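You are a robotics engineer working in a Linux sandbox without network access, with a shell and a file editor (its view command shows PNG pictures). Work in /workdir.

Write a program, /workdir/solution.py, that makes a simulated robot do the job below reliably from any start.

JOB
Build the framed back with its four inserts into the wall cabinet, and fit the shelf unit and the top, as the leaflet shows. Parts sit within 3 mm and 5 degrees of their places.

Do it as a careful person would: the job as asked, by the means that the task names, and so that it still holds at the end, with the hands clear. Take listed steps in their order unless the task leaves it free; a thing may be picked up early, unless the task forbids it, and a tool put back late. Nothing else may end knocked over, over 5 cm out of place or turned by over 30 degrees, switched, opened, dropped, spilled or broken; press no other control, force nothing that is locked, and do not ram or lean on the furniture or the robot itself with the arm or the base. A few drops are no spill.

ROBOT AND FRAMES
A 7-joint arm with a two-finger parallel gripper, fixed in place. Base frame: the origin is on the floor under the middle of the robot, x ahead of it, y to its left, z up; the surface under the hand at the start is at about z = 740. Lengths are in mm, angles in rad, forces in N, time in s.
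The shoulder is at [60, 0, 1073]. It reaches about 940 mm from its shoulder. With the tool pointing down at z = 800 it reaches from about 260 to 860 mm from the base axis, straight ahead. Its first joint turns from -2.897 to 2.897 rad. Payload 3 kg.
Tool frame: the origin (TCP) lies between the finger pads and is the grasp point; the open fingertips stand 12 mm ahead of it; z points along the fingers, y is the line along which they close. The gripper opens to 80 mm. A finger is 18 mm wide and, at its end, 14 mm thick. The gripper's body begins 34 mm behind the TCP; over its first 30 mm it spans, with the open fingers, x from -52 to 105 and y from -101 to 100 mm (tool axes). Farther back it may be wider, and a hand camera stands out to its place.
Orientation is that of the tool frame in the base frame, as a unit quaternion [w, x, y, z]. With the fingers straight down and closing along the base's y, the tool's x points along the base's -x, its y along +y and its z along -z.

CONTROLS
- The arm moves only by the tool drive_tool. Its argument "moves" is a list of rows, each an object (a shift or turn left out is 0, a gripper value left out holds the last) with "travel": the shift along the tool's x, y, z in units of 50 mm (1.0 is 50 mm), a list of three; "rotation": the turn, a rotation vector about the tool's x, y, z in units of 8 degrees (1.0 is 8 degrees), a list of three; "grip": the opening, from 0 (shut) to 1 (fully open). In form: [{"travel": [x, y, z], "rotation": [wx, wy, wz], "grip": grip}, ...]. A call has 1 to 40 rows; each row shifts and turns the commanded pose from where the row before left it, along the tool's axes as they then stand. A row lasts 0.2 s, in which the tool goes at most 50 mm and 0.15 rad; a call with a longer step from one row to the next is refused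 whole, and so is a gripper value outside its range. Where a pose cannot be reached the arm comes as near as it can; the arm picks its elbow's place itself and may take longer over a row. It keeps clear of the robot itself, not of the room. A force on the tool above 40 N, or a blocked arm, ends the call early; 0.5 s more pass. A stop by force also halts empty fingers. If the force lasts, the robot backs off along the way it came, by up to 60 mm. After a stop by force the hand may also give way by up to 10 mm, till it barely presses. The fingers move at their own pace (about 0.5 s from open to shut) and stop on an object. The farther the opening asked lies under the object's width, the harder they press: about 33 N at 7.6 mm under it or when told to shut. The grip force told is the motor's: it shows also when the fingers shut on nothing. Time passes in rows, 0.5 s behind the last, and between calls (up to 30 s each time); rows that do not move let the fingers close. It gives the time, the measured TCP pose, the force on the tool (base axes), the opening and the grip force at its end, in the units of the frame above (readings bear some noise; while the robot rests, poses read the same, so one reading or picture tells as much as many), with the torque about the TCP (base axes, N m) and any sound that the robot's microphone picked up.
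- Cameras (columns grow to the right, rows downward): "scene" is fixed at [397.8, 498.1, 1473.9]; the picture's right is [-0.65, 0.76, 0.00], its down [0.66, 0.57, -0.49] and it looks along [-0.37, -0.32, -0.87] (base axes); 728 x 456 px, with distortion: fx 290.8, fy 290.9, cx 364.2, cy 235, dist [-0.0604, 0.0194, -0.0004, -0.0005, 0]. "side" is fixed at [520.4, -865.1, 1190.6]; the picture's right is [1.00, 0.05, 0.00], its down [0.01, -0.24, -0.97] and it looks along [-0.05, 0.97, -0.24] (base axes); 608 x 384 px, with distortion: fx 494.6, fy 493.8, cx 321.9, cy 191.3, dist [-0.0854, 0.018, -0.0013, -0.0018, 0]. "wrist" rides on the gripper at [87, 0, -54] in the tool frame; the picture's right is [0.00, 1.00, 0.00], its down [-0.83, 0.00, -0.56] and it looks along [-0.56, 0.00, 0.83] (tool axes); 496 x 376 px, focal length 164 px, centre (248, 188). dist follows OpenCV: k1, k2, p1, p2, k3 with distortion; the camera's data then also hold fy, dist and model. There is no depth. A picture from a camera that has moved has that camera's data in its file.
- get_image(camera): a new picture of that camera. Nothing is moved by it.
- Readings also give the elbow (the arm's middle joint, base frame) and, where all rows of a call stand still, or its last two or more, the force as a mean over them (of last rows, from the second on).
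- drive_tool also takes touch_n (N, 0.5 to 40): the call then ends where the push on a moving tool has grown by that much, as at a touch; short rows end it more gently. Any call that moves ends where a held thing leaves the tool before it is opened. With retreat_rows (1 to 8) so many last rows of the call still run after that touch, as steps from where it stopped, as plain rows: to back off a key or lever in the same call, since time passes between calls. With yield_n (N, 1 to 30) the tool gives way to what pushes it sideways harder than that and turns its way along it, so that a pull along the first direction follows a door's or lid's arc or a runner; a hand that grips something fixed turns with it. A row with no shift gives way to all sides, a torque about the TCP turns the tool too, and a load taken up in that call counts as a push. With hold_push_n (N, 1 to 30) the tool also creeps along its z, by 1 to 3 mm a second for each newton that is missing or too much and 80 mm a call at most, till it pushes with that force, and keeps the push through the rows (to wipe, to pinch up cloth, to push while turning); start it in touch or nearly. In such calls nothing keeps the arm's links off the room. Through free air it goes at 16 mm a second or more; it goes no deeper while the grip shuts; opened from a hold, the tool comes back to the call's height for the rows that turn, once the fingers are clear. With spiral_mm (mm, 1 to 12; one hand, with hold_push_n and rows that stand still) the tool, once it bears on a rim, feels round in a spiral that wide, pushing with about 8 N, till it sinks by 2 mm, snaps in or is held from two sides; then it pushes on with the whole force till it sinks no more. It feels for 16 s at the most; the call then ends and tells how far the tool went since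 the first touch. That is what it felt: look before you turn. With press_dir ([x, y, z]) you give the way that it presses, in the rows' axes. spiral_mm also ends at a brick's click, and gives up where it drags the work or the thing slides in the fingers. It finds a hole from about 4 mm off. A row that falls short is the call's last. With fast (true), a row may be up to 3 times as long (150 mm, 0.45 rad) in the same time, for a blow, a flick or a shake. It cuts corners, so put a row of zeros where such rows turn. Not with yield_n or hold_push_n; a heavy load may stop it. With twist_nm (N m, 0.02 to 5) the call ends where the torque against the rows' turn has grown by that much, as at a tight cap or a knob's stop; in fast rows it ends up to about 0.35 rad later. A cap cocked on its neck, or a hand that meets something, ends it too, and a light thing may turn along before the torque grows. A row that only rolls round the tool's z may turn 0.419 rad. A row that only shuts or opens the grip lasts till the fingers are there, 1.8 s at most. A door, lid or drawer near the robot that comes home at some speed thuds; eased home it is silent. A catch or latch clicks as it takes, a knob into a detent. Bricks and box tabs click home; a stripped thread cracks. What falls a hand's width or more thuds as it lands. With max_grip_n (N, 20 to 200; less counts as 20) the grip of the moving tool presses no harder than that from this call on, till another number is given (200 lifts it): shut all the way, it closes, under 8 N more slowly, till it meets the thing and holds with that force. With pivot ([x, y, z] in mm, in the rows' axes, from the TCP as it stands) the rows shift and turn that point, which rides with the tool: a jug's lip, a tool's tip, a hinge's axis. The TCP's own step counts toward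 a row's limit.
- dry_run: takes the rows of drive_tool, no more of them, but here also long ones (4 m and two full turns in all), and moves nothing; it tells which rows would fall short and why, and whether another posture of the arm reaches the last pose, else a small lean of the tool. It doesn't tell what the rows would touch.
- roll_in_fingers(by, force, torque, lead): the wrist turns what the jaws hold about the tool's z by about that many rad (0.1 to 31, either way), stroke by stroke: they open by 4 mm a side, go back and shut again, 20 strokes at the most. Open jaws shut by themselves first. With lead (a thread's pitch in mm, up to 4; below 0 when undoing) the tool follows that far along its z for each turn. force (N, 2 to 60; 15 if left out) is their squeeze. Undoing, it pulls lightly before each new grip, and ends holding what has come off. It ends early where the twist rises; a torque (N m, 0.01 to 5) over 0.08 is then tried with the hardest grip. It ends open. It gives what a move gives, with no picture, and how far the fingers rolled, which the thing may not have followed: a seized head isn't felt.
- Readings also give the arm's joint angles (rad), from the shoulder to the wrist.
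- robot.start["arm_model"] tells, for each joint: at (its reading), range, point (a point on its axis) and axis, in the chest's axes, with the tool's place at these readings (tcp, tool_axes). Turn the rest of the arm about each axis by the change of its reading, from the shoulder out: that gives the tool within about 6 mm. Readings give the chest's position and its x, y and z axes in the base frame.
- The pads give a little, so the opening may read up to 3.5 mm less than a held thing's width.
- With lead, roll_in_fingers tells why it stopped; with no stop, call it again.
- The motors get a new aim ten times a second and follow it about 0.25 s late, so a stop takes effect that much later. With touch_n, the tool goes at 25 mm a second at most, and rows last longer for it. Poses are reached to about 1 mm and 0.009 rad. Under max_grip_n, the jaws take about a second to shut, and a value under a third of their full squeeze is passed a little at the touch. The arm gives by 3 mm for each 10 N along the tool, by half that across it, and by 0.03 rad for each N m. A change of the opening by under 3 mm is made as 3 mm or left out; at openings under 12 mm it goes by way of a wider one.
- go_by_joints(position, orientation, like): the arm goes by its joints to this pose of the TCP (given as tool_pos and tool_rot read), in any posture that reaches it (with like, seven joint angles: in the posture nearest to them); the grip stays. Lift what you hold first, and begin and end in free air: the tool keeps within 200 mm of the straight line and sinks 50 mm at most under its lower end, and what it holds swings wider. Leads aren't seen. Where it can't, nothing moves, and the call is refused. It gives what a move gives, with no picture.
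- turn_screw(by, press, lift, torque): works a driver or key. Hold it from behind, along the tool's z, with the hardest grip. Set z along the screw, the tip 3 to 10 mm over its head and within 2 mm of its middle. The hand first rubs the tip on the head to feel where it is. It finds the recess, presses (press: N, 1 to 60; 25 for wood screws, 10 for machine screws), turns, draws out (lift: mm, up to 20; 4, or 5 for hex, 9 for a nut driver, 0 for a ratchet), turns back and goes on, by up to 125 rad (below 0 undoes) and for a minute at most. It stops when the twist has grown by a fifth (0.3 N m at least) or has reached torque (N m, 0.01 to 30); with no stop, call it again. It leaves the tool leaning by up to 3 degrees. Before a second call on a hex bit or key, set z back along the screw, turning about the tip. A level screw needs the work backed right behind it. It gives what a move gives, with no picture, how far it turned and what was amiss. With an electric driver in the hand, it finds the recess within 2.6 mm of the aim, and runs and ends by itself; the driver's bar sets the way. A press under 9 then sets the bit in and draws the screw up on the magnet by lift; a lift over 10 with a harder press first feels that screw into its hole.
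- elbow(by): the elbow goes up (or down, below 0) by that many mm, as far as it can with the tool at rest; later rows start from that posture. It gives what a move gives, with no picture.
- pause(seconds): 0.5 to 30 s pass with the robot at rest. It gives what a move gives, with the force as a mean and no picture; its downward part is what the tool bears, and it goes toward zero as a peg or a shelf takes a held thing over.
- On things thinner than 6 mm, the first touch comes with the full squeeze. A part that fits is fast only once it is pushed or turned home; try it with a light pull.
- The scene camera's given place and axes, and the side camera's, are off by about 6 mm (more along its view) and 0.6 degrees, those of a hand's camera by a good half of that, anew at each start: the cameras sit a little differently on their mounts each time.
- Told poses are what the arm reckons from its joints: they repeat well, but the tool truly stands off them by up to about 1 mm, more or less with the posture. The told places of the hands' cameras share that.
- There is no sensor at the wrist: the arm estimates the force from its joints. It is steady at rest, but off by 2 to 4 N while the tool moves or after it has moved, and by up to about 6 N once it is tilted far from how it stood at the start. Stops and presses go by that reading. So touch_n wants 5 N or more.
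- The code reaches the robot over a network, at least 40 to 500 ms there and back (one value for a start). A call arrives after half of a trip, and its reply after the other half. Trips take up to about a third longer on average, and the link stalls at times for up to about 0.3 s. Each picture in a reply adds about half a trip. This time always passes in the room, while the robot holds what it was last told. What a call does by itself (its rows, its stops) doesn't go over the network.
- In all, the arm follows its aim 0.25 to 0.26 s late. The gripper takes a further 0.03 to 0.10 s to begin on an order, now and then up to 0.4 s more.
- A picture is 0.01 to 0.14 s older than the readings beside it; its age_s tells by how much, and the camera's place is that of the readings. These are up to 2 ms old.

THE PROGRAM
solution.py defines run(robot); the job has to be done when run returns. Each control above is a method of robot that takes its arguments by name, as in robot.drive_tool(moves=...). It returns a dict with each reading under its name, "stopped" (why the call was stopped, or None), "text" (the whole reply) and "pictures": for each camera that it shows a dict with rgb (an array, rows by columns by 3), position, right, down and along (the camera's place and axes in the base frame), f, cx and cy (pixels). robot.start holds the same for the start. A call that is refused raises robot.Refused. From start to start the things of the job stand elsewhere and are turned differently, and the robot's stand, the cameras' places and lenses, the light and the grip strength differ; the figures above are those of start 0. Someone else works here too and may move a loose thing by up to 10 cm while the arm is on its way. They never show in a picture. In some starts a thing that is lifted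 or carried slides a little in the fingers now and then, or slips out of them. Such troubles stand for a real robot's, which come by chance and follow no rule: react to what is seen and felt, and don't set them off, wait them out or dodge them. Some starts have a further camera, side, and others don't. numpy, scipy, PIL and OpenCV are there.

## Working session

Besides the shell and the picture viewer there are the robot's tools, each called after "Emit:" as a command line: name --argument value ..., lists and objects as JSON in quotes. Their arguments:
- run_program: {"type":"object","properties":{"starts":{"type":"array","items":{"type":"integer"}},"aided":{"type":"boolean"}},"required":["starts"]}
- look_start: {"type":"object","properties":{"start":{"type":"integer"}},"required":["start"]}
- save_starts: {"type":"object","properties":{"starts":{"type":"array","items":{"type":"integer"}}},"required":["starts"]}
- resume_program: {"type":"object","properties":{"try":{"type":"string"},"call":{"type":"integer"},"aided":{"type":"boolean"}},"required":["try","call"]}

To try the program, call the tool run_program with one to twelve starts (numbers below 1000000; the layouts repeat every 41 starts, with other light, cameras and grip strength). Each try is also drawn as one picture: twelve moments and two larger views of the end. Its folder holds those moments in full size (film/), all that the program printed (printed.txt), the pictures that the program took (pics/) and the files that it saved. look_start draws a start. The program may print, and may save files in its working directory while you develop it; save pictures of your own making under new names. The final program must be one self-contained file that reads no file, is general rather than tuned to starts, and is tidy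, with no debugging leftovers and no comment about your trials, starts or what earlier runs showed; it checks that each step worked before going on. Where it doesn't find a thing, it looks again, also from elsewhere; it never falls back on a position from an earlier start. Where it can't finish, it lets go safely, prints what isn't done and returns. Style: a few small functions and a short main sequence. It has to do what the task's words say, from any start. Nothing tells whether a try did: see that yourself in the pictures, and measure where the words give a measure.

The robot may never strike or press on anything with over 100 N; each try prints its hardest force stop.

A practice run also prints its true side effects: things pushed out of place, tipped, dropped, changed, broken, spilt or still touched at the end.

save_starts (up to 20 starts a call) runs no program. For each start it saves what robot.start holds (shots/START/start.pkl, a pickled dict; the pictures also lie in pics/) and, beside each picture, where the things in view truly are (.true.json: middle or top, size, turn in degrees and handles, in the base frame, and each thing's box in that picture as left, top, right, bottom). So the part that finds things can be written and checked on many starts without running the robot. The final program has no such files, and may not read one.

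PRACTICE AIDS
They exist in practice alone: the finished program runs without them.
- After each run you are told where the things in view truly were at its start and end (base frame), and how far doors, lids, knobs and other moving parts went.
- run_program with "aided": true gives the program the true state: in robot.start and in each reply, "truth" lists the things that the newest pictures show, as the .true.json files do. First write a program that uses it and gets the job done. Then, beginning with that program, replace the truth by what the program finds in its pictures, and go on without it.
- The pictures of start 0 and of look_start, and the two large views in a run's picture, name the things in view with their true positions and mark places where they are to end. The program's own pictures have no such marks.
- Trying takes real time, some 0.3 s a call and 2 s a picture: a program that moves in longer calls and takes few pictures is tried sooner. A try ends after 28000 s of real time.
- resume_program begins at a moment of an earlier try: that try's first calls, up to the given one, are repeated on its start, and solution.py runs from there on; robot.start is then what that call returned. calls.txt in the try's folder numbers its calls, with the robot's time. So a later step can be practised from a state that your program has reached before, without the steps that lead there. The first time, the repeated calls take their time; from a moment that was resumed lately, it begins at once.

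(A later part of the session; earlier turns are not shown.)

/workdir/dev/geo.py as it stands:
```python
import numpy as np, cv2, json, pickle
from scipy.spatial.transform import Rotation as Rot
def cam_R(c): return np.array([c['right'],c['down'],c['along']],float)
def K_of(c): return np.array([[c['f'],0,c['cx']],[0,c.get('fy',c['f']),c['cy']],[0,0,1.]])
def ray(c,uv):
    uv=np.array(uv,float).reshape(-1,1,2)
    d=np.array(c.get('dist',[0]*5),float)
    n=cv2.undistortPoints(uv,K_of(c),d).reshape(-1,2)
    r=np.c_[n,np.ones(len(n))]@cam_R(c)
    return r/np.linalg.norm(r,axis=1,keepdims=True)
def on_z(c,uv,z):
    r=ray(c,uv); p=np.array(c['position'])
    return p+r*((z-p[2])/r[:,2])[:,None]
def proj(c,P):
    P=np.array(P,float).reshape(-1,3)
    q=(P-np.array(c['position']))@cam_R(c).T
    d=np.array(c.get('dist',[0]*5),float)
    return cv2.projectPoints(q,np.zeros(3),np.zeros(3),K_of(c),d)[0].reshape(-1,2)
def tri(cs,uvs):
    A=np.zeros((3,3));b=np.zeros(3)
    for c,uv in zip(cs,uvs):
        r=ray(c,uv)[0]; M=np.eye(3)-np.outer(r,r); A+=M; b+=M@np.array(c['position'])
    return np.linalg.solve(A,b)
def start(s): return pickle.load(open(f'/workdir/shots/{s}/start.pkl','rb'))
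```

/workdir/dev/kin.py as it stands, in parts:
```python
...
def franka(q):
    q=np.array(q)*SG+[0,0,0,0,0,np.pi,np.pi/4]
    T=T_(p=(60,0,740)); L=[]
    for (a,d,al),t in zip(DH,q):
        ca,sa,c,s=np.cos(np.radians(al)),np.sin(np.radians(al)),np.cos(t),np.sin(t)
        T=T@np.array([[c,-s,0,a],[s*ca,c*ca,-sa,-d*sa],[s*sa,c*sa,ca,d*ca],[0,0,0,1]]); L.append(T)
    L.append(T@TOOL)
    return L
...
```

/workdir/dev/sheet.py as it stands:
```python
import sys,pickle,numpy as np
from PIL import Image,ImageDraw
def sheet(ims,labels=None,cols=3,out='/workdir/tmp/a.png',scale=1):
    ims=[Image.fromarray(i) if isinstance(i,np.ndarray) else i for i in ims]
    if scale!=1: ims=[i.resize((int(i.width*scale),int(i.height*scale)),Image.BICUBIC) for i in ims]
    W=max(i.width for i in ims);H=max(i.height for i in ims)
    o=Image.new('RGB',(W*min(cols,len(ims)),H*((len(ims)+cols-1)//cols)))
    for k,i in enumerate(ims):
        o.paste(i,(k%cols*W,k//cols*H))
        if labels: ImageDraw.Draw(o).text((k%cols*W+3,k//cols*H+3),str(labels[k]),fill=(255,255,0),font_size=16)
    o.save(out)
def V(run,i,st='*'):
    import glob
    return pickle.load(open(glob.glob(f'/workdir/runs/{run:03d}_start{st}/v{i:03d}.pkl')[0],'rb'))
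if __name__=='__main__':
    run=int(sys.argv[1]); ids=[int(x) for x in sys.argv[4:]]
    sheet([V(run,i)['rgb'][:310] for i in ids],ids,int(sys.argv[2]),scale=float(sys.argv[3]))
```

View /workdir/tmp/a.png

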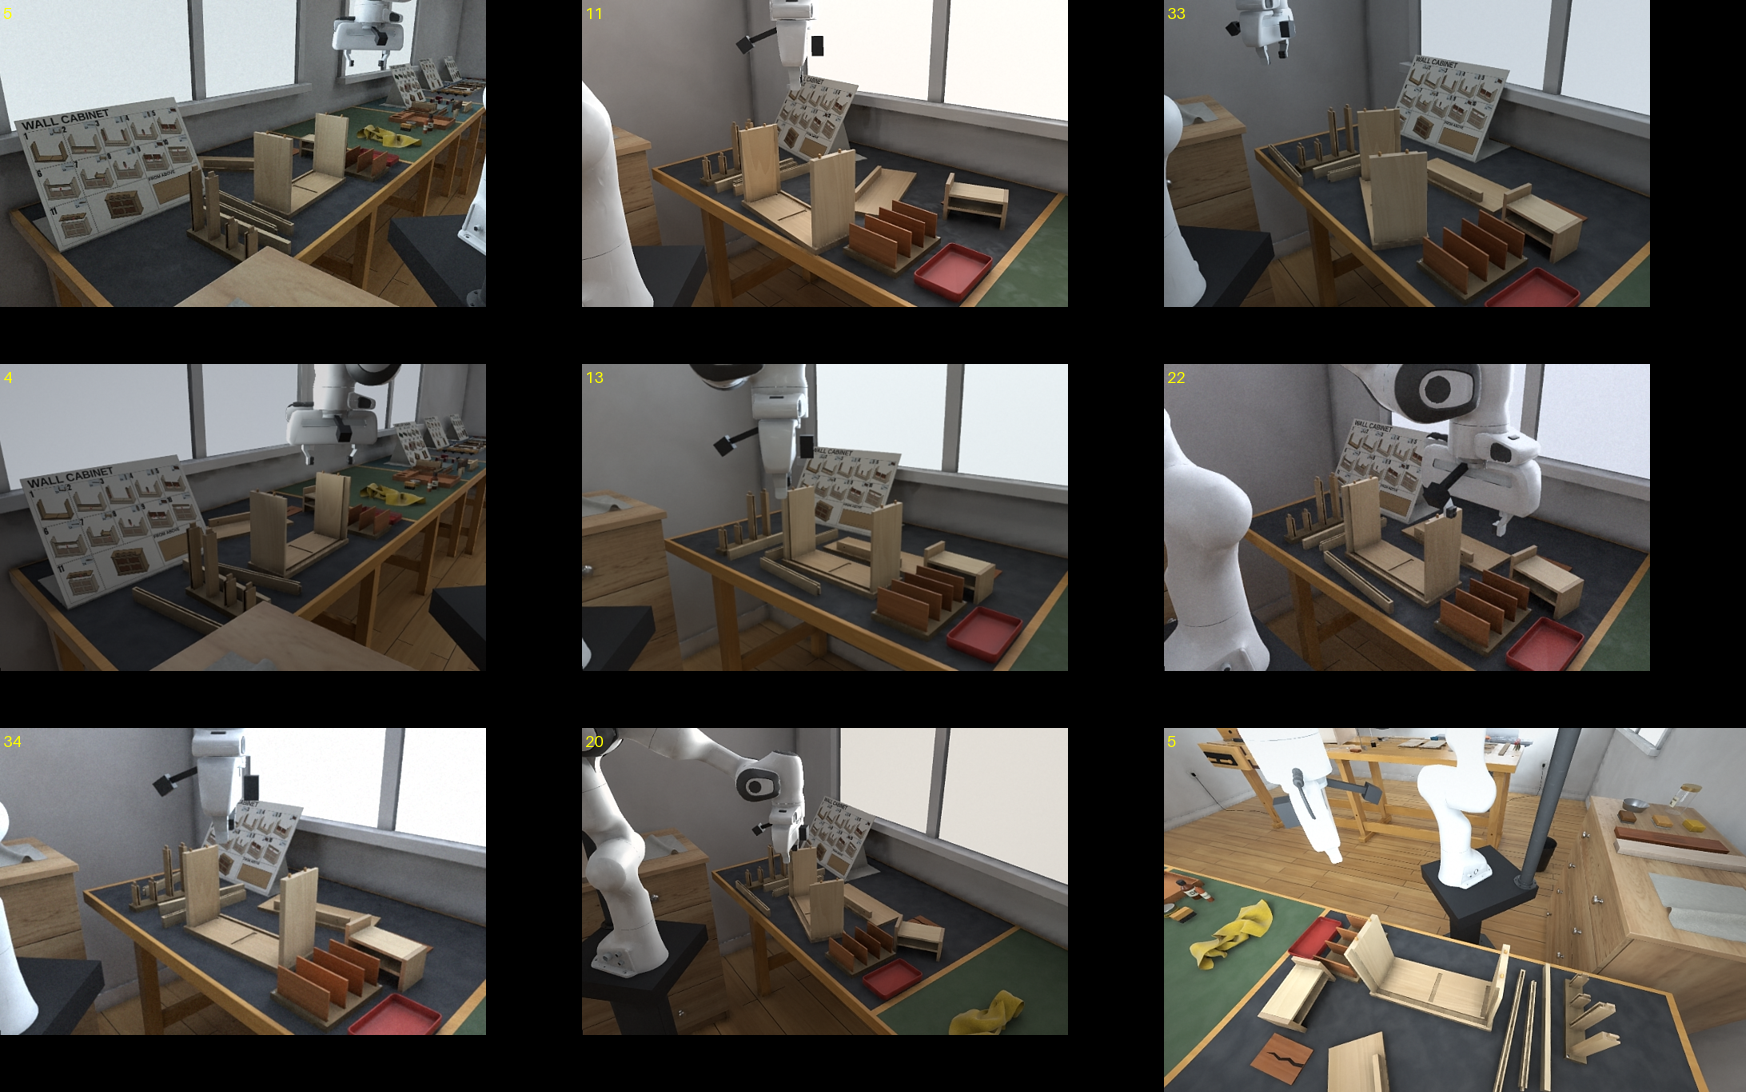

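```bash
mkdir -p /workdir/src; cd /workdir/src; cat > a_geometry.py <<'EOF'
"""Assemble the wall cabinet: framed back with four inserts, shelf unit and top.

Every part is found and measured in the wrist camera's pictures by fitting the edges of a box model.
Lengths are in mm, angles in degrees (joints in rad).
"""
import functools
import itertools

import cv2
import numpy as np
from numpy.linalg import inv, norm
from scipy.optimize import least_squares
from scipy.spatial import cKDTree
from scipy.spatial.transform import Rotation

BENCH = 740.0


class Trouble(Exception):
    """A step did not work."""


# ---------------------------------------------------------------- geometry

def pose(x=0, y=0, z=0, rx=0, ry=0, rz=0):
    """Transform from a shift and a rotation vector."""
    T = np.eye(4)
    T[:3, :3] = cv2.Rodrigues(np.radians([float(rx), ry, rz]))[0]
    T[:3, 3] = x, y, z
    return T


def offset(A, B):
    """Shift and rotation vector that lead from A to B, in A's axes."""
    T = inv(A) @ B
    return np.r_[T[:3, 3], Rotation.from_matrix(T[:3, :3]).as_rotvec(degrees=True)]


def apply(T, points):
    return np.asarray(points) @ T[:3, :3].T + T[:3, 3]


def distance(points, boxes):
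    """Distance of each point from the nearest box, negative inside."""
    out = np.maximum(boxes[:, :, 0] - points[..., None, :], points[..., None, :] - boxes[:, :, 1])
    return (norm(np.maximum(out, 0), axis=-1) + np.minimum(out.max(-1), 0)).min(-1)


def carve(box, hole):
    """The boxes that remain of a box when a hole is cut out."""
    if (np.minimum(box[:, 1], hole[:, 1]) <= np.maximum(box[:, 0], hole[:, 0])).any():
        return [box]
    pieces, rest = [], box.copy()
    for axis, end in itertools.product((2, 1, 0), (0, 1)):
        if rest[axis, 0] < hole[axis, end] < rest[axis, 1]:
            pieces.append(rest.copy())
            pieces[-1][axis, 1 - end] = rest[axis, end] = hole[axis, end]
    return pieces


class Shape:
    """Boxes (x0, x1, y0, y1, z0, z1) less holes, with sample points on the outer edges."""

    def __init__(self, add, cut=(), step=2.0):
        self.hull = self.boxes = np.sort(np.reshape(add, (-1, 3, 2)).astype(float))
        for hole in np.sort(np.reshape(cut, (-1, 3, 2))):
            self.boxes = np.array([piece for box in self.boxes for piece in carve(box, hole)])
        self.low, self.high = self.hull[:, :, 0].min(0), self.hull[:, :, 1].max(0)
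        self.middle = (self.low + self.high) / 2
        found = []
        for axis in range(3):
            ticks = [np.unique(self.boxes[:, k]) for k in range(3)]
            ticks[axis] = np.concatenate([np.linspace(a, b, 2 * int(np.ceil((b - a) / step)) + 1)[1::2]
                                          for a, b in zip(ticks[axis], ticks[axis][1:])])
            order = np.roll(range(3), 2 - axis)
            lines = np.stack(np.meshgrid(*ticks, indexing="ij"), -1).transpose(*order, 3).reshape(-1, len(ticks[axis]), 3)
            quadrants = np.insert([[1, 1], [1, -1], [-1, 1], [-1, -1]], axis, 0, axis=1)
            for line in lines:
                solid = distance(line[:, None] + 0.01 * quadrants, self.boxes) < 0
                on = solid.sum(1) == 1
                found.append(np.c_[line, -(solid @ quadrants), [[axis, len(found)]] * len(line)][on])
        found = np.concatenate(found)
        self.points, self.outward = found[:, :3], found[:, 3:6]
        self.axis, self.edge = found[:, 6:].astype(int).T


def mirrored(*boxes):
    return [b for x0, x1, *rest in boxes for b in ((x0, x1, *rest), (-x1, -x0, *rest))]


CARCASS = Shape([(-160, 160, -60, 60, 0, 14)] + mirrored((140, 154, -52.6, 54, 14, 205)),
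                [(-146.6, 146.6, -52.6, -39.4, 6, 205), (-5.8, 5.8, -34.5, 47, 10, 14), (128.2, 140, -34.5, 47, 10, 14)])
RAIL = Shape([(-146, 146, -6, 6, 0, 30)], [(-140.6, 140.6, -2.6, 2.6, 23, 30)])
MID_RAIL = Shape([(-117.5, 117.5, -6, 6, 0, 28), (-123.5, 123.5, -2, 2, 6, 22)],
                 [(-117.5, 117.5, -2.6, 2.6, 0, 6), (-117.5, 117.5, -2.6, 2.6, 22, 28)])
STILE = Shape([(-14, 14, -6, 6, 11, 155), (-6, 8, -2, 2, 0, 166)], [(-14, -7, -2.6, 2.6, 11, 155)])
MUNTIN = Shape([(-13, 13, -6, 6, 11, 69), (-7, 7, -2, 2, 0, 80)], mirrored((7, 13, -2.6, 2.6, 11, 69)))
INSERT = Shape([(-57.5, 57.5, -2, 2, 0, 69)])
SHELF = Shape([(-72, -62, -40, 40, 0, 96), (62, 72, -40, 40, 0, 72), (-62, 62, -40, 40, 66, 72), (-62, 62, -40, 40, 33, 39)])
TOP = Shape([(-160, 160, -60, 60, 0, 12), (-110, 110, -52, -40, 12, 38)])
POST_RACK = Shape([(-21.5, 21.5, -96.5, 96.5, 0, 16)])
INSERT_RACK = Shape([(-67, 67, -85, 85, 0, 10)])
LEAFLET = Shape([(-211, 211, -2, 2, 0, 300)], step=4)


@functools.cache
def hand(opening):
    """The gripper with its camera, in the tool frame."""
    h = opening / 2
    fingers = [(-w, w, side * h, side * (h + t), z0, z1) for side in (1, -1)
               for w, t, z0, z1 in ((9, 15, -6, 12), (10.5, 21, -20, -6), (10.5, 27, -34, -20))]
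    return Shape(fingers + [(-22, 22, -102, 102, -50, -34), (-32, 32, -102, 102, -100, -50), (-53, -25, -25, 25, -98, -45),
                            (70, 112, -16, 16, -82, -42), (30, 80, -6, 6, -105, -60)], step=6)


class Thing:
    def __init__(self, name, shape, place=None):
        self.name, self.shape, self.pose = name, shape, place

    @property
    def middle(self):
        return apply(self.pose, self.shape.middle)


EOF
cat > b_vision.py <<'EOF'
# ---------------------------------------------------------------- vision

MOUNT = pose(86.6, 0, -54) @ pose(ry=-34.21) @ pose(rz=90)
FREE_ROWS = 300                     # the gripper's body hides the rows below
RESTING = (20, 20, 0.7, 0.2, 0.2, 10)


class View:
    """A wrist picture, with the tool's pose and the camera's mount on it."""

    def __init__(self, picture, position, opening, mount):
        self.image = picture["rgb"].astype("f4")
        self.f, self.centre = picture["f"], np.array([picture["cx"], picture["cy"]]) - 0.5
        axes = Rotation.from_matrix(np.transpose([picture[k] for k in ("right", "down", "along")])).as_matrix()
        self.tool = pose(*position)
        self.tool[:3, :3] = axes @ MOUNT[:3, :3].T
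        self.mount = mount
        self.hand = Thing("hand", hand(round(opening)), self.tool)

    @property
    def camera(self):
        return self.tool @ self.mount

    def pixels(self, points):
        return self.centre + self.f * points[..., :2] / np.maximum(points[..., 2:], 1)

    def frames(self, points):
        """Whether points, given in the camera's frame, fall within the picture."""
        u = self.pixels(points)
        return (points[..., 2] > 15) & (u > 5).all(-1) & (u < (self.image.shape[1] - 6, FREE_ROWS)).all(-1)

    def unhidden(self, points, things):
        """Whether no thing stands between the camera and each point."""
        free = np.ones(len(points), bool)
        for thing in things:
            back = inv(thing.pose)
            eye = apply(back, self.camera[:3, 3])
            boxes = thing.shape.boxes
            if thing is self.hand:
                boxes = boxes[boxes[:, 0, 0] < 0] + (-2, 2)
            times = (boxes - eye[:, None]) / (apply(back, points[free]) - eye + 1e-9)[:, None, :, None]
            enter, leave = times.min(3).max(2), times.max(3).min(2)
            free[free] = ~((enter < leave) & (enter < 1) & (leave > 0)).any(1)
        return free


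def visible_edges(view, thing, scene):
    """The edge samples that a view shows: their numbers, camera coordinates, pixels, normals and worth."""
    shape, to_camera = thing.shape, inv(view.camera) @ thing.pose
    points = apply(to_camera, shape.points)
    stride = 1 + int(np.median(norm(points, axis=1)) / 170)
    i = np.flatnonzero(view.frames(points))[::stride]
    others = [t for t in scene if t is not thing and t.pose is not None]
    i = i[view.unhidden(apply(thing.pose, shape.points[i] + 0.03 * shape.outward[i]), [thing, view.hand] + others)]
    points, u = points[i], view.pixels(points[i])
    along = view.pixels(points + to_camera[:3, :3].T[shape.axis[i]]) - u
    length = norm(along, axis=1) + 1e-9
    normal = along[:, ::-1] * (1, -1) / length[:, None]
    worth = np.minimum(length * stride, 1.5) / 1.5
    a, b = cKDTree(u).query_pairs(3, output_type="ndarray").T
    crowded = abs(((u[a] - u[b]) * normal[a]).sum(1)) > 0.25
    worth[np.r_[a[crowded], b[crowded]]] *= 0.15
    return i, points, u, normal, worth


def nearest_edges(view, u, normal, reach):
    """Distance along each normal to the nearest strong step in the picture, and how distinct it is (0 to 1)."""
    s = np.arange(-reach - 1, reach + 1.01, 0.5)
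    profile = 0
    for side in (-1.2, 0, 1.2):
        at = (u[:, None] + s[:, None] * normal[:, None] + side * (normal[:, ::-1] * (1, -1))[:, None]).astype("f4")
        profile = profile + cv2.remap(view.image, at[..., 0], at[..., 1], cv2.INTER_CUBIC) / 3
    step = norm(profile[:, 2:] - profile[:, :-2], axis=2)
    peak = (step[:, 1:-1] >= step[:, :-2]) & (step[:, 1:-1] > step[:, 2:])
    merit = peak * np.sqrt(step[:, 1:-1]) * np.exp(-(s[2:-2] / reach) ** 2)
    row, k = np.arange(len(u)), merit.argmax(1)
    before, top, after = step[row, k], step[row, k + 1], step[row, k + 2]
    error = s[k + 2] + 0.25 * (before - after) / np.minimum(before - 2 * top + after, -1e-6)
    contrast = top / (norm(profile[row, k + 2], axis=1) + 50)
    return np.clip(error, -reach, reach), np.clip(contrast / 0.08 - 0.25, 0, 1) * peak[row, k]


def fit(thing, views, scene, sigma=RESTING, frame=None, reaches=(4, 3, 2, 1.5, 1.5)):
    """Move the thing's model onto the edges in the views; sigma tells how far it may be off in the frame's axes.

    Returns the share of its visible edges that the pictures confirm.
    """
    start, shift = thing.pose, np.zeros(6)
    frame = pose(*thing.middle) if frame is None else frame
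    for reach in reaches:
        stiffness = np.diag(1 / np.square(sigma))
        pull, confirmed, shown = -stiffness @ shift, 0, 3
        for view in views:
            i, points, u, normal, worth = visible_edges(view, thing, scene)
            if len(i) == 0:
                continue
            error, distinct = nearest_edges(view, u, normal, reach)
            to_frame = inv(frame) @ view.camera
            depth = points[:, 2:]
            slope = (view.f / depth * np.c_[normal, -(normal * points[:, :2] / depth).sum(1)]) @ to_frame[:3, :3].T
            jacobian = np.c_[slope, np.radians(np.cross(apply(to_frame, points), slope))]
            edge = thing.shape.edge[i]
            variance = 0.25 ** 2 + 0.1 ** 2 * np.bincount(edge, worth * distinct)[edge]
            weight = worth * distinct ** 2 / variance / (1 + (error / (reach / 4)) ** 2) ** 2
            stiffness += jacobian.T @ (jacobian * weight[:, None])
            pull += jacobian.T @ (weight * error)
            confirmed += (worth * distinct / (1 + (error / 0.7) ** 4)).sum()
            shown += worth.sum()
        shift += np.linalg.solve(stiffness, pull)
        thing.pose = frame @ pose(*shift) @ inv(frame) @ start
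    return confirmed / shown


def brightness_slopes(views, corner, size, cell, height):
    """Direction in which it grows brighter on a level plane, as far as the views agree on it."""
    x, y = np.meshgrid(np.arange(size) * cell, np.arange(size) * cell)
    grid = np.dstack([x + corner[0], y + corner[1], np.full(x.shape, height)])
    total, count = 0, 0.3
    for view in views:
        points = apply(inv(view.camera), grid)
        u = view.pixels(points).astype("f4")
        level = cv2.remap(np.log(view.image[..., :2].mean(2) + 25), u[..., 0], u[..., 1], cv2.INTER_LINEAR)
        level = cv2.GaussianBlur(level, (0, 0), 0.7)
        slope = np.array([cv2.Sobel(level, -1, 1, 0), cv2.Sobel(level, -1, 0, 1)])
        weight = view.frames(points) * (300 / (norm(points, axis=2) + 100))
        total, count = total + weight * slope / (norm(slope, axis=0) + 0.3), count + weight
    return total / count


def candidates(shape, rest, views, centre, radius, yaws, cell=3.0, count=4):
    """Likely poses of a shape that lies as rest does, shifted and turned: where its upper faces' outline fits."""
    points, outward = apply(rest, shape.points), shape.outward @ rest[:3, :3].T
    open_above = distance(shape.points[:, None] + np.outer(np.arange(2, 80, 4), rest[2, :3]), shape.hull).min(1) > 0
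    on_hull = distance(shape.points + 0.1 * shape.outward * (np.eye(3)[abs(rest[2, :3]).argmax()] == 0), shape.hull) > 0.05
    keep = np.flatnonzero((outward[:, 2] > 0.9) & open_above & on_hull)
    keep = keep[::1 + len(keep) // 120]
    middle = apply(rest, shape.middle) * (1, 1, 0)
    points, outward = points[keep] - middle, outward[keep]
    margin, size = int(norm(points[:, :2], axis=1).max() / cell) + 2, int(2 * radius / cell) + 1
    corner = np.asarray(centre[:2]) - radius
    heights, level = np.unique(points[:, 2].round(), return_inverse=True)
    slopes = [brightness_slopes(views, corner - margin * cell, size + 2 * margin, cell, h) for h in heights]
    best = []
    for yaw in yaws:
        turn = pose(rz=yaw)
        spots = (apply(turn, points)[:, :2] / cell).round().astype(int) + margin
        maps, total = {}, np.zeros((size, size), "i2")
        for (x, y), k, inward in zip(spots, level, -apply(turn, outward)[:, :2]):
            key = (k, *inward.round(2))
            if key not in maps:
                maps[key] = (100 * np.tensordot(inward, slopes[k], 1)).astype("i2")
            total += maps[key][y:y + size, x:x + size]
        for _ in range(count):
            _, score, _, spot = cv2.minMaxLoc(total)
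            best.append((score / 100 / len(spots), corner + cell * np.array(spot), yaw))
            cv2.circle(total, spot, 4, 0, -1)
    chosen = []
    for score, spot, yaw in sorted(best, key=lambda b: -b[0]):
        if len(chosen) < count and all(norm(spot - s) > 12 or abs((yaw - y + 180) % 360 - 180) > 12 for _, s, y in chosen):
            chosen.append((score, spot, yaw))
    return [(score, pose(*spot, rz=yaw) @ pose(*-middle) @ rest) for score, spot, yaw in chosen]


EOF
cat > /workdir/dev/build.sh <<'EOF'
#!/bin/sh
cat /workdir/src/[a-z]_*.py > /workdir/dev/sol.py
EOF
chmod +x /workdir/dev/build.sh; /workdir/dev/build.sh; cd /workdir/dev
cat > dv.py <<'EOF'
import os; os.environ['OMP_NUM_THREADS']='1'; os.environ['OPENBLAS_NUM_THREADS']='1'
import sys; sys.path.insert(0,'/workdir/dev')
from sol import *
import sol, time, pickle, glob
from sheet import sheet, V
np.set_printoptions(suppress=True,precision=2,linewidth=170)
def pp(T): return np.r_[T[:3,3],Rotation.from_matrix(T[:3,:3]).as_euler('xyz',degrees=True)]
def draw(v,things,scene=None,z=2,box=None,col=(0,255,0)):
    im=cv2.resize(v.image.clip(0,255).astype('u1'),None,fx=z,fy=z,interpolation=cv2.INTER_CUBIC)
    for t in things:
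        if t.pose is None: continue
        u=visible_edges(v,t,things if scene is None else scene)[2]
        for p in u: cv2.circle(im,(int((p[0]+.5)*z*16-8),int((p[1]+.5)*z*16-8)),8,col,-1,cv2.LINE_AA,4)
    return im[:310*z] if box is None else im[box[1]*z:box[3]*z,box[0]*z:box[2]*z]
EOF
cat > t2.py <<'EOF'
import time;t0=time.time()
from dv import *
print('import',time.time()-t0,offset(MOUNT,__import__('fit').MOUNT))
st=int(sys.argv[1])
mount=MOUNT.copy()
views=[View(V(9,i,st),V(9,i,st)['tool_pos'],80,mount) for i in range(9)]
scene=[]
for name,shape,top in (('carc',CARCASS,360),('top',TOP,360),('shelf',SHELF,360),('rail',RAIL,180),('mid',MID_RAIL,180),('prack',POST_RACK,180),('irack',INSERT_RACK,180)):
    t0=time.time()
    C=candidates(shape,pose(z=BENCH),views,(450,300),600,range(0,top,2)); print(name,time.time()-t0)
    R=[]
    for s,T in C:
        t=Thing(name,shape,T); q=fit(t,views,scene); print('   %.2f %.2f'%(s,q),pp(T),pp(t.pose)); R.append((q,t))
    scene.append(max(R,key=lambda r:r[0])[1]); print(time.time()-t0)
sheet([draw(v,scene,z=2) for v in views],cols=3,scale=.65)
EOF
python t2.py 0
```

```text
import 0.6020958423614502 [0. 0. 0. 0. 0. 0.]
carc 1.4104514122009277
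   0.43 0.48 [414. 240. 740.   0.   0. -46.] [413.85 241.28 740.2    0.09   0.11 -45.75]
   0.42 0.32 [414. 240. 740.   0.   0. 134.] [414.26 240.81 740.09  -0.12   0.07 134.37]
   0.37 0.17 [603. 465. 740.   0.   0.  72.] [603.21 465.81 740.09   0.1   -0.08  72.06]
   0.36 0.21 [ 603.  465.  740.    0.    0. -108.] [ 603.26  466.04  739.6    -0.11    0.18 -107.75]
2.4464008808135986
top 1.349745512008667
   0.55 0.48 [ 606.  465.  740.    0.    0. -108.] [ 607.24  465.72  737.15    0.08   -0.1  -108.38]
   0.43 0.41 [ 609.  477.  740.    0.    0. -108.] [ 608.83  474.92  737.45    0.09    0.28 -107.85]
   0.42 0.38 [ 603.  453.  740.    0.    0. -108.] [ 604.89  455.89  738.79   -0.05   -0.46 -108.34]
   0.41 0.37 [ 597.  438.  740.    0.    0. -108.] [ 597.97  438.41  737.33    0.13   -0.14 -108.51]
1.8722407817840576
shelf 1.0489387512207031
   0.52 0.57 [750. 261. 740.   0.   0.  44.] [752.45 260.66 738.69   0.13   0.19  42.61]
   0.35 0.35 [ 768.  276.  740.    0.    0. -136.] [ 768.45  275.16  739.31    0.05   -0.01 -136.77]
   0.34 0.45 [ 750.  261.  740.    0.    0. -136.] [ 752.26  260.38  739.17    0.02   -0.06 -137.24]
   0.33 0.34 [ 738.  249.  740.    0.    0. -136.] [ 738.87  247.95  739.24    0.01   -0.09 -136.93]
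1.4378910064697266
rail 0.5635185241699219
   0.55 0.34 [264. 528. 740.   0.   0.  50.] [265.08 528.2  739.83  -0.01   0.03  50.04]
   0.52 0.35 [273. 537. 740.   0.   0.  50.] [273.38 537.68 739.19  -0.    -0.04  50.12]
   0.50 0.33 [255. 516. 740.   0.   0.  50.] [255.25 516.06 739.24  -0.01  -0.03  50.19]
   0.49 0.33 [282. 549. 740.   0.   0.  50.] [282.71 549.21 739.42  -0.01  -0.09  50.26]
1.1414985656738281
mid 0.8374879360198975
   0.59 0.39 [279. 546. 740.   0.   0.  50.] [282.05 547.79 739.38   0.     0.03  50.08]
   0.58 0.35 [267. 531. 740.   0.   0.  50.] [268.2  531.43 739.71   0.01   0.04  50.18]
   0.57 0.37 [249. 510. 740.   0.   0.  50.] [250.08 509.7  739.64   0.     0.08  50.09]
   0.56 0.31 [258. 522. 740.   0.   0.  50.] [261.33 523.25 739.87   0.     0.12  49.96]
1.3629004955291748
prack 0.5304477214813232
   0.33 0.38 [174. 525. 740.   0.   0. 136.] [171.34 524.87 738.06  -0.01   0.01 134.98]
   0.32 0.33 [459. 249. 740.   0.   0.  46.] [461.47 248.4  739.33   0.04   0.02  44.79]
   0.32 0.18 [621. 396. 740.   0.   0. 160.] [622.11 395.59 738.75  -0.04  -0.02 158.1 ]
   0.32 0.38 [177. 309. 740.   0.   0.  46.] [176.05 307.51 740.09   0.06   0.    45.28]
0.8382997512817383
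irack 0.4903683662414551
   0.37 0.46 [609.  81. 740.   0.   0. 134.] [608.59  79.48 740.21  -0.01   0.03 135.03]
   0.36 0.34 [582. 396. 740.   0.   0. 164.] [582.41 397.76 738.99   0.02  -0.08 164.56]
   0.33 0.26 [630. 534. 740.   0.   0. 160.] [628.61 535.28 739.85   0.02  -0.03 160.23]
   0.30 0.21 [555. 384. 740.   0.   0.  72.] [554.45 385.78 739.27   0.04   0.01  71.81]
0.8720128536224365
```

```bash
cd /workdir/src; cat > c_arm.py <<'EOF'
# ---------------------------------------------------------------- arm

DOWN = pose(ry=180)                 # fingers down, camera looking along +x
SHOULDER = np.array([60.0, 0.0, 1073.0])
LINKS = [pose(rx=twist) @ pose(x=a, z=d) for a, d, twist in
         ((0, 0, 0), (0, 0, -90), (0, 316, 90), (82.5, 0, 90), (-82.5, 384, -90), (0, 0, 90), (88, 0, 90))]
FLANGE = pose(z=207, rz=135)
JOINT_SIGN = np.array([1, 1, 1, -1, 1, -1, 1])
JOINT_ZERO = np.array([0, 0, 0, 0, 0, np.pi, np.pi / 4])
JOINT_LOW = np.array([-2.85, -1.71, -2.85, 0.12, -2.85, -0.56, -3.63])
JOINT_HIGH = np.array([2.85, 1.71, 2.85, 3.02, 2.85, 3.11, 2.06])
ARM_BALLS = {3: [(0, 0, 0, 75), (-82, 95, 0, 62)],
             4: [(0, 0, -260, 62), (0, 0, -220, 62), (0, 50, -180, 52), (0, 75, -140, 42), (0, 85, -100, 42),
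                 (0, 85, -55, 45), (0, 70, 0, 62), (0, 0, 0, 55)],
             5: [(45, 0, 0, 55), (88, 35, 0, 48), (88, -15, 0, 48)],
             6: [(0, 0, 70, 46), (0, 0, 95, 46), (35, 35, 82, 35), (52, 52, 85, 28)]}


def link_poses(joints):
    """The frames of the seven links and, last, of the tool."""
    frames, T = [], pose(*SHOULDER)
    for link, angle in zip(LINKS, joints * JOINT_SIGN + JOINT_ZERO):
        c, s = np.cos(angle), np.sin(angle)
        T = T @ link @ np.array([[c, -s, 0, 0], [s, c, 0, 0], [0, 0, 1, 0], [0, 0, 0, 1]])
        frames.append(T)
    return np.array(frames + [T @ FLANGE])


def solve(tool, joints):
    """The joint angles nearest to the given ones that put the tool there, or None."""
    for _ in range(25):
        frames = link_poses(joints)
        at = frames[-1]
        error = np.r_[(tool - at)[:3, 3] / 300, cv2.Rodrigues(tool[:3, :3] @ at[:3, :3].T)[0].ravel()]
        if abs(error).max() < 2e-4:
            return joints
        axes = frames[:7, :3, 2] * JOINT_SIGN[:, None]
        J = np.c_[np.cross(axes, at[:3, 3] - frames[:7, :3, 3]) / 300, axes].T
        step = J.T @ np.linalg.solve(J @ J.T + 1e-4 * np.eye(6), error)
        joints = np.clip(joints + step * min(1, 0.5 / abs(step).max()), JOINT_LOW, JOINT_HIGH)
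    return None


def bearing(point):
    return np.degrees(np.arctan2(point[1] - SHOULDER[1], point[0] - SHOULDER[0]))


def postures(tool, swivels=(0, 0.6, -0.6, 1.2, -1.2)):
    """Joint angles for a tool pose: with the elbow up, then with it more and more to the side."""
    wrist = apply(tool, (0, 0, -207))
    span = norm(wrist - SHOULDER)
    for swivel in swivels if span < 810 else ():
        lean = (span - 480) / 350
        seed = np.array([np.radians(bearing(wrist)) - swivel * (0.8 - 0.4 * lean), lean + 0.2 * abs(swivel), swivel,
                         2.4 - 1.4 * lean, 0, 1, 0])
        seed[6] = (np.radians(offset(link_poses(seed)[-1], tool)[5]) + 3.93) % (2 * np.pi) - 3.93
        joints = solve(tool, np.clip(seed, JOINT_LOW, JOINT_HIGH))
        if joints is not None:
            yield joints


def between(start, end, step, turn):
    """Poses along the straight way from start to end, at most step and turn apart."""
    way = offset(start, end)
    count = int(max(norm(way[:3]) / step, norm(way[3:]) / turn)) + 1
    return [start @ pose(*way * k / count) for k in range(1, count + 1)]


def gap(a, b, limit=40):
    """Distance between two things, as far as it is under the limit."""
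    least = limit
    for one, other in ((a, b), (b, a)):
        points = apply(inv(other.pose) @ one.pose, one.shape.points)
        near = ((points > other.shape.low - least) & (points < other.shape.high + least)).all(1)
        least = distance(points[near], other.shape.boxes).min(initial=least)
    return least


def clearance(joints, opening, scene, load=None):
    """How near the arm, the hand and its load come to the bench or a thing."""
    frames = link_poses(joints)
    centres = np.concatenate([apply(frames[k], np.array(balls)[:, :3]) for k, balls in ARM_BALLS.items()])
    radii = np.concatenate(list(ARM_BALLS.values()))[:, 3]
    moving = [Thing("hand", hand(round(opening)), frames[-1])]
    if load:
        moving.append(Thing("load", load.shape, frames[-1] @ load.pose))
    least = min(40, *(apply(m.pose, m.shape.points)[:, 2].min() - BENCH for m in moving))
    for thing in scene:
        least = min(least, (distance(apply(inv(thing.pose), centres), thing.shape.hull) - radii).min())
        for mover in moving:
            if norm(mover.middle - thing.middle) < mover.shape.radius + thing.shape.radius + least:
                least = gap(mover, thing, least)
    return least


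class Arm:
    """The robot's controls in terms of poses."""

    def __init__(self, robot):
        self.robot, self.mount, self.load = robot, MOUNT.copy(), None
        self.read(robot.start)
        self.aim = self.tool

    def read(self, reply):
        self.joints, self.opening = np.array(reply["joint angles"]), reply["gripper_width"]
        self.force = np.array(reply["wrist_force"])
        self.tool = link_poses(self.joints)[-1]
        self.tool[:3, 3] = reply["tool_pos"]
        return reply["stopped"]

    def look(self):
        self.read(self.robot.pause(seconds=0.5))
        picture = self.robot.get_image(camera="wrist")["pictures"]["wrist"]
        view = View(picture, self.tool[:3, 3], self.opening, self.mount)
        self.tool = view.tool
        return view

    def grip(self, opening):
        self.read(self.robot.drive_tool(moves=[{"grip": opening / 80}]))

    def slide(self, *targets, step=40, **options):
        """Go straight from target to target; returns why the arm stopped early, if it did."""
        way = [self.aim]
        for target in targets:
            way += between(way[-1], target, step, 6)
        rows = [{"travel": list(d[:3] / 50), "rotation": list(d[3:] / 8)} for d in map(offset, way, way[1:])]
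        for first in range(0, len(rows), 40):
            stopped = self.read(self.robot.drive_tool(moves=rows[first:first + 40], **options))
            if stopped:
                self.aim = self.tool
                return stopped
        self.aim = way[-1]
        return None

    def swing(self, joints):
        tool = link_poses(joints)[-1]
        turn = Rotation.from_matrix(tool[:3, :3]).as_quat(scalar_first=True)
        stopped = self.read(self.robot.go_by_joints(position=list(tool[:3, 3]), orientation=list(turn), like=list(joints)))
        self.aim = self.tool if stopped else tool
        if stopped:
            raise Trouble(f"the arm was stopped: {stopped}")


EOF
python - <<'EOF'
import re
p='/workdir/src/a_geometry.py'; s=open(p).read()
s=s.replace("self.middle = (self.low + self.high) / 2\n","self.middle, self.radius = (self.low + self.high) / 2, norm(self.high - self.low) / 2\n")
open(p,'w').write(s)
EOF
cat > d_survey.py <<'EOF'
# ---------------------------------------------------------------- survey

def viewpoint(azimuth, radius, height, heading=0, pitch=0, roll=0):
    """Tool pose in polar coordinates about the shoulder; with heading 0 the camera looks outward."""
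    return (pose(*SHOULDER[:2], BENCH + height, rz=azimuth) @ pose(x=radius, rz=heading)
            @ pose(ry=pitch) @ pose(rx=roll) @ DOWN)


def look_from(arm, tools):
    views = []
    for tool in tools:
        for joints in itertools.islice(postures(tool), 1):
            arm.swing(joints)
            views.append(arm.look())
    return views


def calibrate(arm, carcass, views):
    """Find how the camera sits on the hand, such that all views agree on where the carcass stands."""
    corners = np.array(list(itertools.product((-150, 150), (-50, 50), (0, 200))))
    for _ in range(2):
        seen = []
        for view in views:
            twin = Thing("twin", CARCASS, carcass.pose)
            if fit(twin, [view], [], (5, 5, 5, 1, 1, 1), reaches=(4, 3, 2, 2, 1.5, 1.5)) > 0.5:
                seen.append((view.tool, apply(inv(view.camera) @ twin.pose, corners)))
        if len(seen) < 3:
            raise Trouble("the carcass is not seen well enough")

        def disagreement(x):
            true = apply(carcass.pose @ pose(*x[6:]), corners)
            misses = [apply(tool @ MOUNT @ pose(*x[:6]), points) - true for tool, points in seen]
            return np.r_[np.ravel(misses), x[:6] / (4, 4, 4, 0.5, 0.5, 0.5)]

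        x = least_squares(disagreement, np.zeros(12), loss="soft_l1", f_scale=0.5).x
        arm.mount[:], carcass.pose = MOUNT @ pose(*x[:6]), carcass.pose @ pose(*x[6:])
        print("calib", len(seen), arm.mount[:3, 3], x[3:6], offset(np.eye(4), carcass.pose), norm(disagreement(np.r_[x[:6], np.zeros(6)])[:-6].reshape(len(seen), -1), axis=1) / 24 ** .5)


def survey(arm):
    azimuth = bearing(arm.tool[:3, 3])
    arm.slide(pose(z=max(0, BENCH + 390 - arm.tool[2, 3])) @ arm.aim)
    views = look_from(arm, [viewpoint(azimuth + a, 420, 390, -a / 2) for a in (-36, 0, 36)])
    best = []
    for _, place in candidates(CARCASS, pose(z=BENCH), views, arm.tool[:2, 3] * 0 + apply(viewpoint(azimuth, 480, 0), (0, 0, 0))[:2], 550, range(0, 360, 2), count=6):
        carcass = Thing("carcass", CARCASS, place)
        best.append((fit(carcass, views, []), carcass))
        print(_, best[-1][0], offset(np.eye(4), carcass.pose))
    carcass = max(best, key=lambda b: b[0])[1]
    azimuth, radius = bearing(carcass.middle), norm((carcass.middle - SHOULDER)[:2])
    views += look_from(arm, [viewpoint(azimuth, radius, 320, heading) for heading in (-90, 0, 90, 180)])
    far = min(radius + 200, 640)
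    views += look_from(arm, [viewpoint(azimuth + 22, far, 400, 180, 20, 15), viewpoint(azimuth - 22, far, 400, 180, 20, -15)])
    calibrate(arm, carcass, views[3:])
    return carcass, views
EOF
/workdir/dev/build.sh; cd /workdir/dev; cat > rec.py <<'EOF'
"""Dev wrapper: records every call and reply."""
import os; os.environ['OMP_NUM_THREADS']='1'
import sys,pickle,time,traceback,numpy as np
np.set_printoptions(suppress=True,precision=2,linewidth=170)
class Rec:
    def __init__(s,robot):
        s.robot=robot; s.start=robot.start; s.Refused=robot.Refused; s.f=open('calls.pkl','wb'); s.n=0; s.t0=time.time(); s.wait=0
        pickle.dump(('start',{},dict(robot.start)),s.f)
    def __getattr__(s,name):
        def call(**kw):
            t=time.time(); s.n+=1
            try: r=getattr(s.robot,name)(**kw)
            except s.Refused as e:
                pickle.dump((name,kw,str(e)),s.f); print(f'  #{s.n} {name} REFUSED',e); raise
            s.wait+=time.time()-t
            pickle.dump((name,kw,dict(r)),s.f); s.f.flush()
            if name not in('get_image','pause'):
                print(f"  #{s.n} {name[:5]} t={r.get('clock')} p={r.get('tool_pos')} F={r.get('wrist_force')} w={r.get('gripper_width')} {r.get('stopped') or ''}")
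            elif name=='get_image': print(f'  #{s.n} picture')
            return r
        return call
def wrap(fn,robot):
    out=sys.stdout; sys.stdout=open('log.txt','w',buffering=1); r=Rec(robot)
    try: fn(r)
    except Exception: traceback.print_exc(file=sys.stdout); print(traceback.format_exc()[-300:],file=out)
    print('real %.0f s, waiting %.0f s, %d calls'%(time.time()-r.t0,r.wait,r.n))
    sys.stdout=out
    print(''.join(l for l in open('log.txt') if l.startswith(('!','real','Not done')))[-600:])
def load(d):
    L=[]
    with open(d+'/calls.pkl','rb') as f:
        while True:
            try: L.append(pickle.load(f))
            except EOFError: return L
EOF
cat > t3.py <<'EOF'
from dv import *
import kin
q=np.array([.3,.4,.5,1.9,.2,1,-1]); print(offset(link_poses(q)[-1],kin.franka(q)[-1]))
t0=time.time()
for T in [viewpoint(40+a,420,390,-a/2) for a in (-36,0,36)]+[viewpoint(40,r,320,h) for h in (-90,0,90,180) for r in (400,650)]+[viewpoint(60,640,400,180,20,15),viewpoint(20,640,400,180,20,-15),viewpoint(20,780,30,0,0,0),viewpoint(20,500,30,-135,0,0)]:
    print(pp(T),[q for q in postures(T)][:5:2],len(list(postures(T))))
print(time.time()-t0)
from geo import start
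for i in range(0,40,8):
    s=start(i); v=View(s['pictures']['wrist'],s['tool_pos'],80,MOUNT); print(offset(v.tool,link_poses(np.array(s['joint angles']))[-1]))
EOF
python t3.py
```

```text
[-0. -0.  0.  0. -0. -0.]
[ 478.98   29.3  1130.   -180.      0.   -158.  ] [array([ 0.07, -0.43, -0.  ,  2.36, -0.  ,  1.21, -0.31]), array([ 0.67, -0.5 , -0.52,  2.35, -0.25,  1.24, -0.09]), array([ 1.01, -0.63, -0.78,  2.34, -0.44,  1.31,  0.07])] 5
[ 381.74  269.97 1130.   -180.      0.   -140.  ] [array([ 0.7 , -0.43,  0.  ,  2.36,  0.  ,  1.21,  0.  ]), array([ 1.3 , -0.5 , -0.52,  2.35, -0.25,  1.24,  0.22]), array([ 1.63, -0.63, -0.78,  2.34, -0.44,  1.31,  0.39])] 5
[ 161.61  407.52 1130.   -180.      0.   -122.  ] [array([ 1.33, -0.43,  0.  ,  2.36,  0.  ,  1.21,  0.31]), array([ 1.93, -0.5 , -0.52,  2.35, -0.25,  1.24,  0.53]), array([ 2.26, -0.63, -0.78,  2.34, -0.44,  1.31,  0.7 ])] 5
[ 366.42  257.12 1060.    180.      0.    130.  ] [array([ 0.7 , -0.44,  0.  ,  2.55,  0.  ,  1.03,  1.57]), array([ 1.26, -0.51, -0.52,  2.54, -0.28,  1.06,  1.8 ]), array([ 1.57, -0.63, -0.8 ,  2.53, -0.49,  1.14,  1.97])] 5
[ 557.93  417.81 1060.    180.      0.    130.  ] [array([ 0.7 ,  0.32, -0.  ,  1.67,  0.  ,  1.15,  1.57]), array([ 1.14,  0.36, -0.52,  1.67,  0.19,  1.17,  1.45]), array([ 1.52,  0.52, -1.  ,  1.65,  0.46,  1.23,  1.29])] 5
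[ 366.42  257.12 1060.   -180.      0.   -140.  ] [array([ 0.7 , -0.44,  0.  ,  2.55,  0.  ,  1.03,  0.  ]), array([ 1.26, -0.51, -0.53,  2.54, -0.28,  1.06,  0.23]), array([ 1.58, -0.64, -0.8 ,  2.53, -0.49,  1.14,  0.4 ])] 5
[ 557.93  417.81 1060.   -180.      0.   -140.  ] [array([0.7 , 0.32, 0.  , 1.67, 0.  , 1.15, 0.  ]), array([ 1.14,  0.36, -0.51,  1.67,  0.19,  1.17, -0.12]), array([ 1.51,  0.51, -0.99,  1.65,  0.45,  1.23, -0.27])] 5
[ 366.42  257.12 1060.    180.      0.    -50.  ] [array([ 0.7 , -0.44, -0.  ,  2.55, -0.  ,  1.03, -1.57]), array([ 1.26, -0.51, -0.53,  2.54, -0.28,  1.07, -1.34]), array([ 1.58, -0.64, -0.81,  2.53, -0.49,  1.14, -1.17])] 5
[ 557.93  417.81 1060.    180.      0.    -50.  ] [array([ 0.7 ,  0.32,  0.  ,  1.67, -0.  ,  1.15, -1.57]), array([ 1.14,  0.36, -0.51,  1.67,  0.19,  1.17, -1.69]), array([ 1.51,  0.51, -0.98,  1.65,  0.44,  1.22, -1.84])] 5
[ 366.42  257.12 1060.    180.      0.     40.  ] [array([ 0.7 , -0.44, -0.  ,  2.55, -0.  ,  1.03, -3.14]), array([ 1.25, -0.51, -0.52,  2.54, -0.28,  1.06, -2.91]), array([ 1.56, -0.63, -0.79,  2.53, -0.48,  1.14, -2.75])] 5
[ 557.93  417.81 1060.    180.      0.     40.  ] [array([ 0.7 ,  0.32,  0.  ,  1.67, -0.  ,  1.15, -3.14]), array([ 1.15,  0.36, -0.52,  1.67,  0.19,  1.17, -3.26]), array([ 1.53,  0.53, -1.02,  1.65,  0.48,  1.24, -3.43])] 5
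[ 380.    554.26 1140.    165.    -20.     60.  ] [array([ 1.21,  0.08, -0.11,  1.9 , -0.36,  0.86, -2.84]), array([ 1.79,  0.1 , -0.71,  1.91, -0.29,  0.85, -2.89]), array([ 2.38,  0.3 , -1.38,  1.92,  0.04,  0.82, -3.1 ])] 5
[ 661.4   218.89 1140.   -165.    -20.     20.  ] [array([ 0.18,  0.08,  0.11,  1.9 ,  0.36,  0.86, -3.44]), array([ 0.75,  0.08, -0.47,  1.9 ,  0.42,  0.88, -3.48]), array([ 1.32,  0.16, -1.09,  1.89,  0.55,  0.92, -3.55])] 5
[ 792.96  266.78  770.   -180.      0.   -160.  ] [array([ 0.35,  1.19,  0.  ,  0.95, -0.  ,  1.  ,  0.  ]), array([ 0.5 ,  1.21, -0.27,  0.94,  0.3 ,  1.02, -0.11]), array([ 0.63,  1.27, -0.55,  0.92,  0.6 ,  1.08, -0.21])] 5
[529.85 171.01 770.   180.     0.    65.  ] [array([-0.06,  0.51,  0.34,  2.34, -0.48,  0.35, -3.58]), array([-0.24,  0.55,  0.5 ,  2.32, -0.69,  0.41, -3.44])] 4
0.12572741508483887
[-0.15 -0.28 -0.01 -0.07  0.06  0.06]
[ 0.3   0.25 -0.9  -0.06 -0.07 -0.08]
[ 0.16  0.1  -0.16  0.06  0.05  0.06]
[-0.18 -0.19  0.33  0.01 -0.    0.01]
[-0.44 -0.3  -0.28  0.02 -0.06  0.16]
```

```bash
cd /workdir/src; python - <<'EOF'
p='c_arm.py'; s=open(p).read()
s=s.replace('''        self.tool = link_poses(self.joints)[-1]
        self.tool[:3, 3] = reply["tool_pos"]
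''','''        self.tool = pose(*reply["tool_pos"])
        self.tool[:3, :3] = Rotation.from_quat(reply["tool_rot"], scalar_first=True).as_matrix()
''')
open(p,'w').write(s)
EOF
../dev/build.sh; cat > /workdir/solution.py <<'EOF'
import sys; sys.path.insert(0,'/workdir/dev')
import rec
from sol import *
def main(robot):
    arm=Arm(robot)
    carcass,views=survey(arm)
    import pickle
    pickle.dump((arm.mount,carcass.pose),open('calib.pkl','wb'))
    print('!',arm.mount[:3,3],offset(np.eye(4),carcass.pose))
def run(robot): rec.wrap(main,robot)
EOF
```

```text
(no output)
```

Emit:
run_program --starts '[1,5,2,3]'

```text
start 1: the program ran to its end; ended at 36 s after 28 calls; force stops 0; side effects: none; picture: runs/010_start1/film.png
truly, at the start (base frame, mm): wall cabinet carcass middle [329.0, 315.0, 847.0], turned -38.0 degrees; long rail middle [286.0, 548.0, 755.0], turned 48.0 degrees; long rail middle [172.0, 603.0, 755.0], turned 48.0 degrees; tenoned rail middle [219.0, 574.0, 754.0], turned 45.0 degrees; long stile middle [119.0, 617.0, 828.0], turned 135.0 degrees; short muntin middle [42.0, 540.0, 785.0], turned -45.0 degrees; long stile middle [157.0, 655.0, 828.0], turned -45.0 degrees; short muntin middle [81.0, 578.0, 785.0], turned -45.0 degrees; cherry insert middle [588.0, 204.0, 777.0], turned -45.0 degrees; cherry insert middle [553.0, 168.0, 777.0], turned -45.0 degrees; cherry insert middle [518.0, 133.0, 777.0], turned -45.0 degrees; cherry insert middle [482.0, 98.0, 777.0], turned -45.0 degrees; shelf unit middle [733.0, 236.0, 788.0], turned 13.0 degrees; cabinet top board middle [554.0, 486.0, 759.0], turned 83.0 degrees
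truly, at the end (base frame, mm): wall cabinet carcass middle [329.0, 315.0, 847.0], turned -38.0 degrees; long rail middle [286.0, 548.0, 755.0], turned 48.0 degrees; long rail middle [172.0, 603.0, 755.0], turned 48.0 degrees; tenoned rail middle [219.0, 574.0, 754.0], turned 45.0 degrees; long stile middle [119.0, 617.0, 828.0], turned 135.0 degrees; short muntin middle [42.0, 540.0, 785.0], turned -45.0 degrees; long stile middle [157.0, 655.0, 828.0], turned -45.0 degrees; short muntin middle [81.0, 578.0, 785.0], turned -45.0 degrees; cherry insert middle [588.0, 204.0, 777.0], turned -45.0 degrees; cherry insert middle [553.0, 168.0, 777.0], turned -45.0 degrees; cherry insert middle [518.0, 133.0, 777.0], turned -45.0 degrees; cherry insert middle [482.0, 98.0, 777.0], turned -45.0 degrees; shelf unit middle [733.0, 236.0, 788.0], turned 13.0 degrees; cabinet top board middle [554.0, 486.0, 759.0], turned 83.0 degrees; split insert middle [742.0, 358.0, 742.0], turned -45.0 degrees
! [ 89.84  -4.01 -36.87] [333.85 311.97 723.34  -0.51   0.08 -36.47]
real 19 s, waiting 16 s, 28 calls

start 5: the program ran to its end; ended at 35 s after 28 calls; force stops 0; side effects: none; picture: runs/010_start5/film.png
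truly, at the start (base frame, mm): 
truly, at the end (base frame, mm): 
! [ 84.78   2.31 -57.54] [337.68 409.93 737.95  -0.36   0.13 136.2 ]
real 18 s, waiting 15 s, 28 calls

start 2: the program ran to its end; ended at 35 s after 28 calls; force stops 0; side effects: none; picture: runs/010_start2/film.png
truly, at the start (base frame, mm): 
truly, at the end (base frame, mm): 
! [ 89.67  -2.42 -59.96] [536.42 396.4  740.7    0.02  -0.05 -47.26]
real 18 s, waiting 15 s, 28 calls

start 3: the program ran to its end; ended at 34 s after 28 calls; force stops 0; side effects: none; picture: runs/010_start3/film.png
truly, at the start (base frame, mm): 
truly, at the end (base frame, mm): 
! [ 86.39  -0.87 -54.15] [457.6  242.71 736.24   0.17   0.13 -49.42]
real 19 s, waiting 16 s, 28 calls
```

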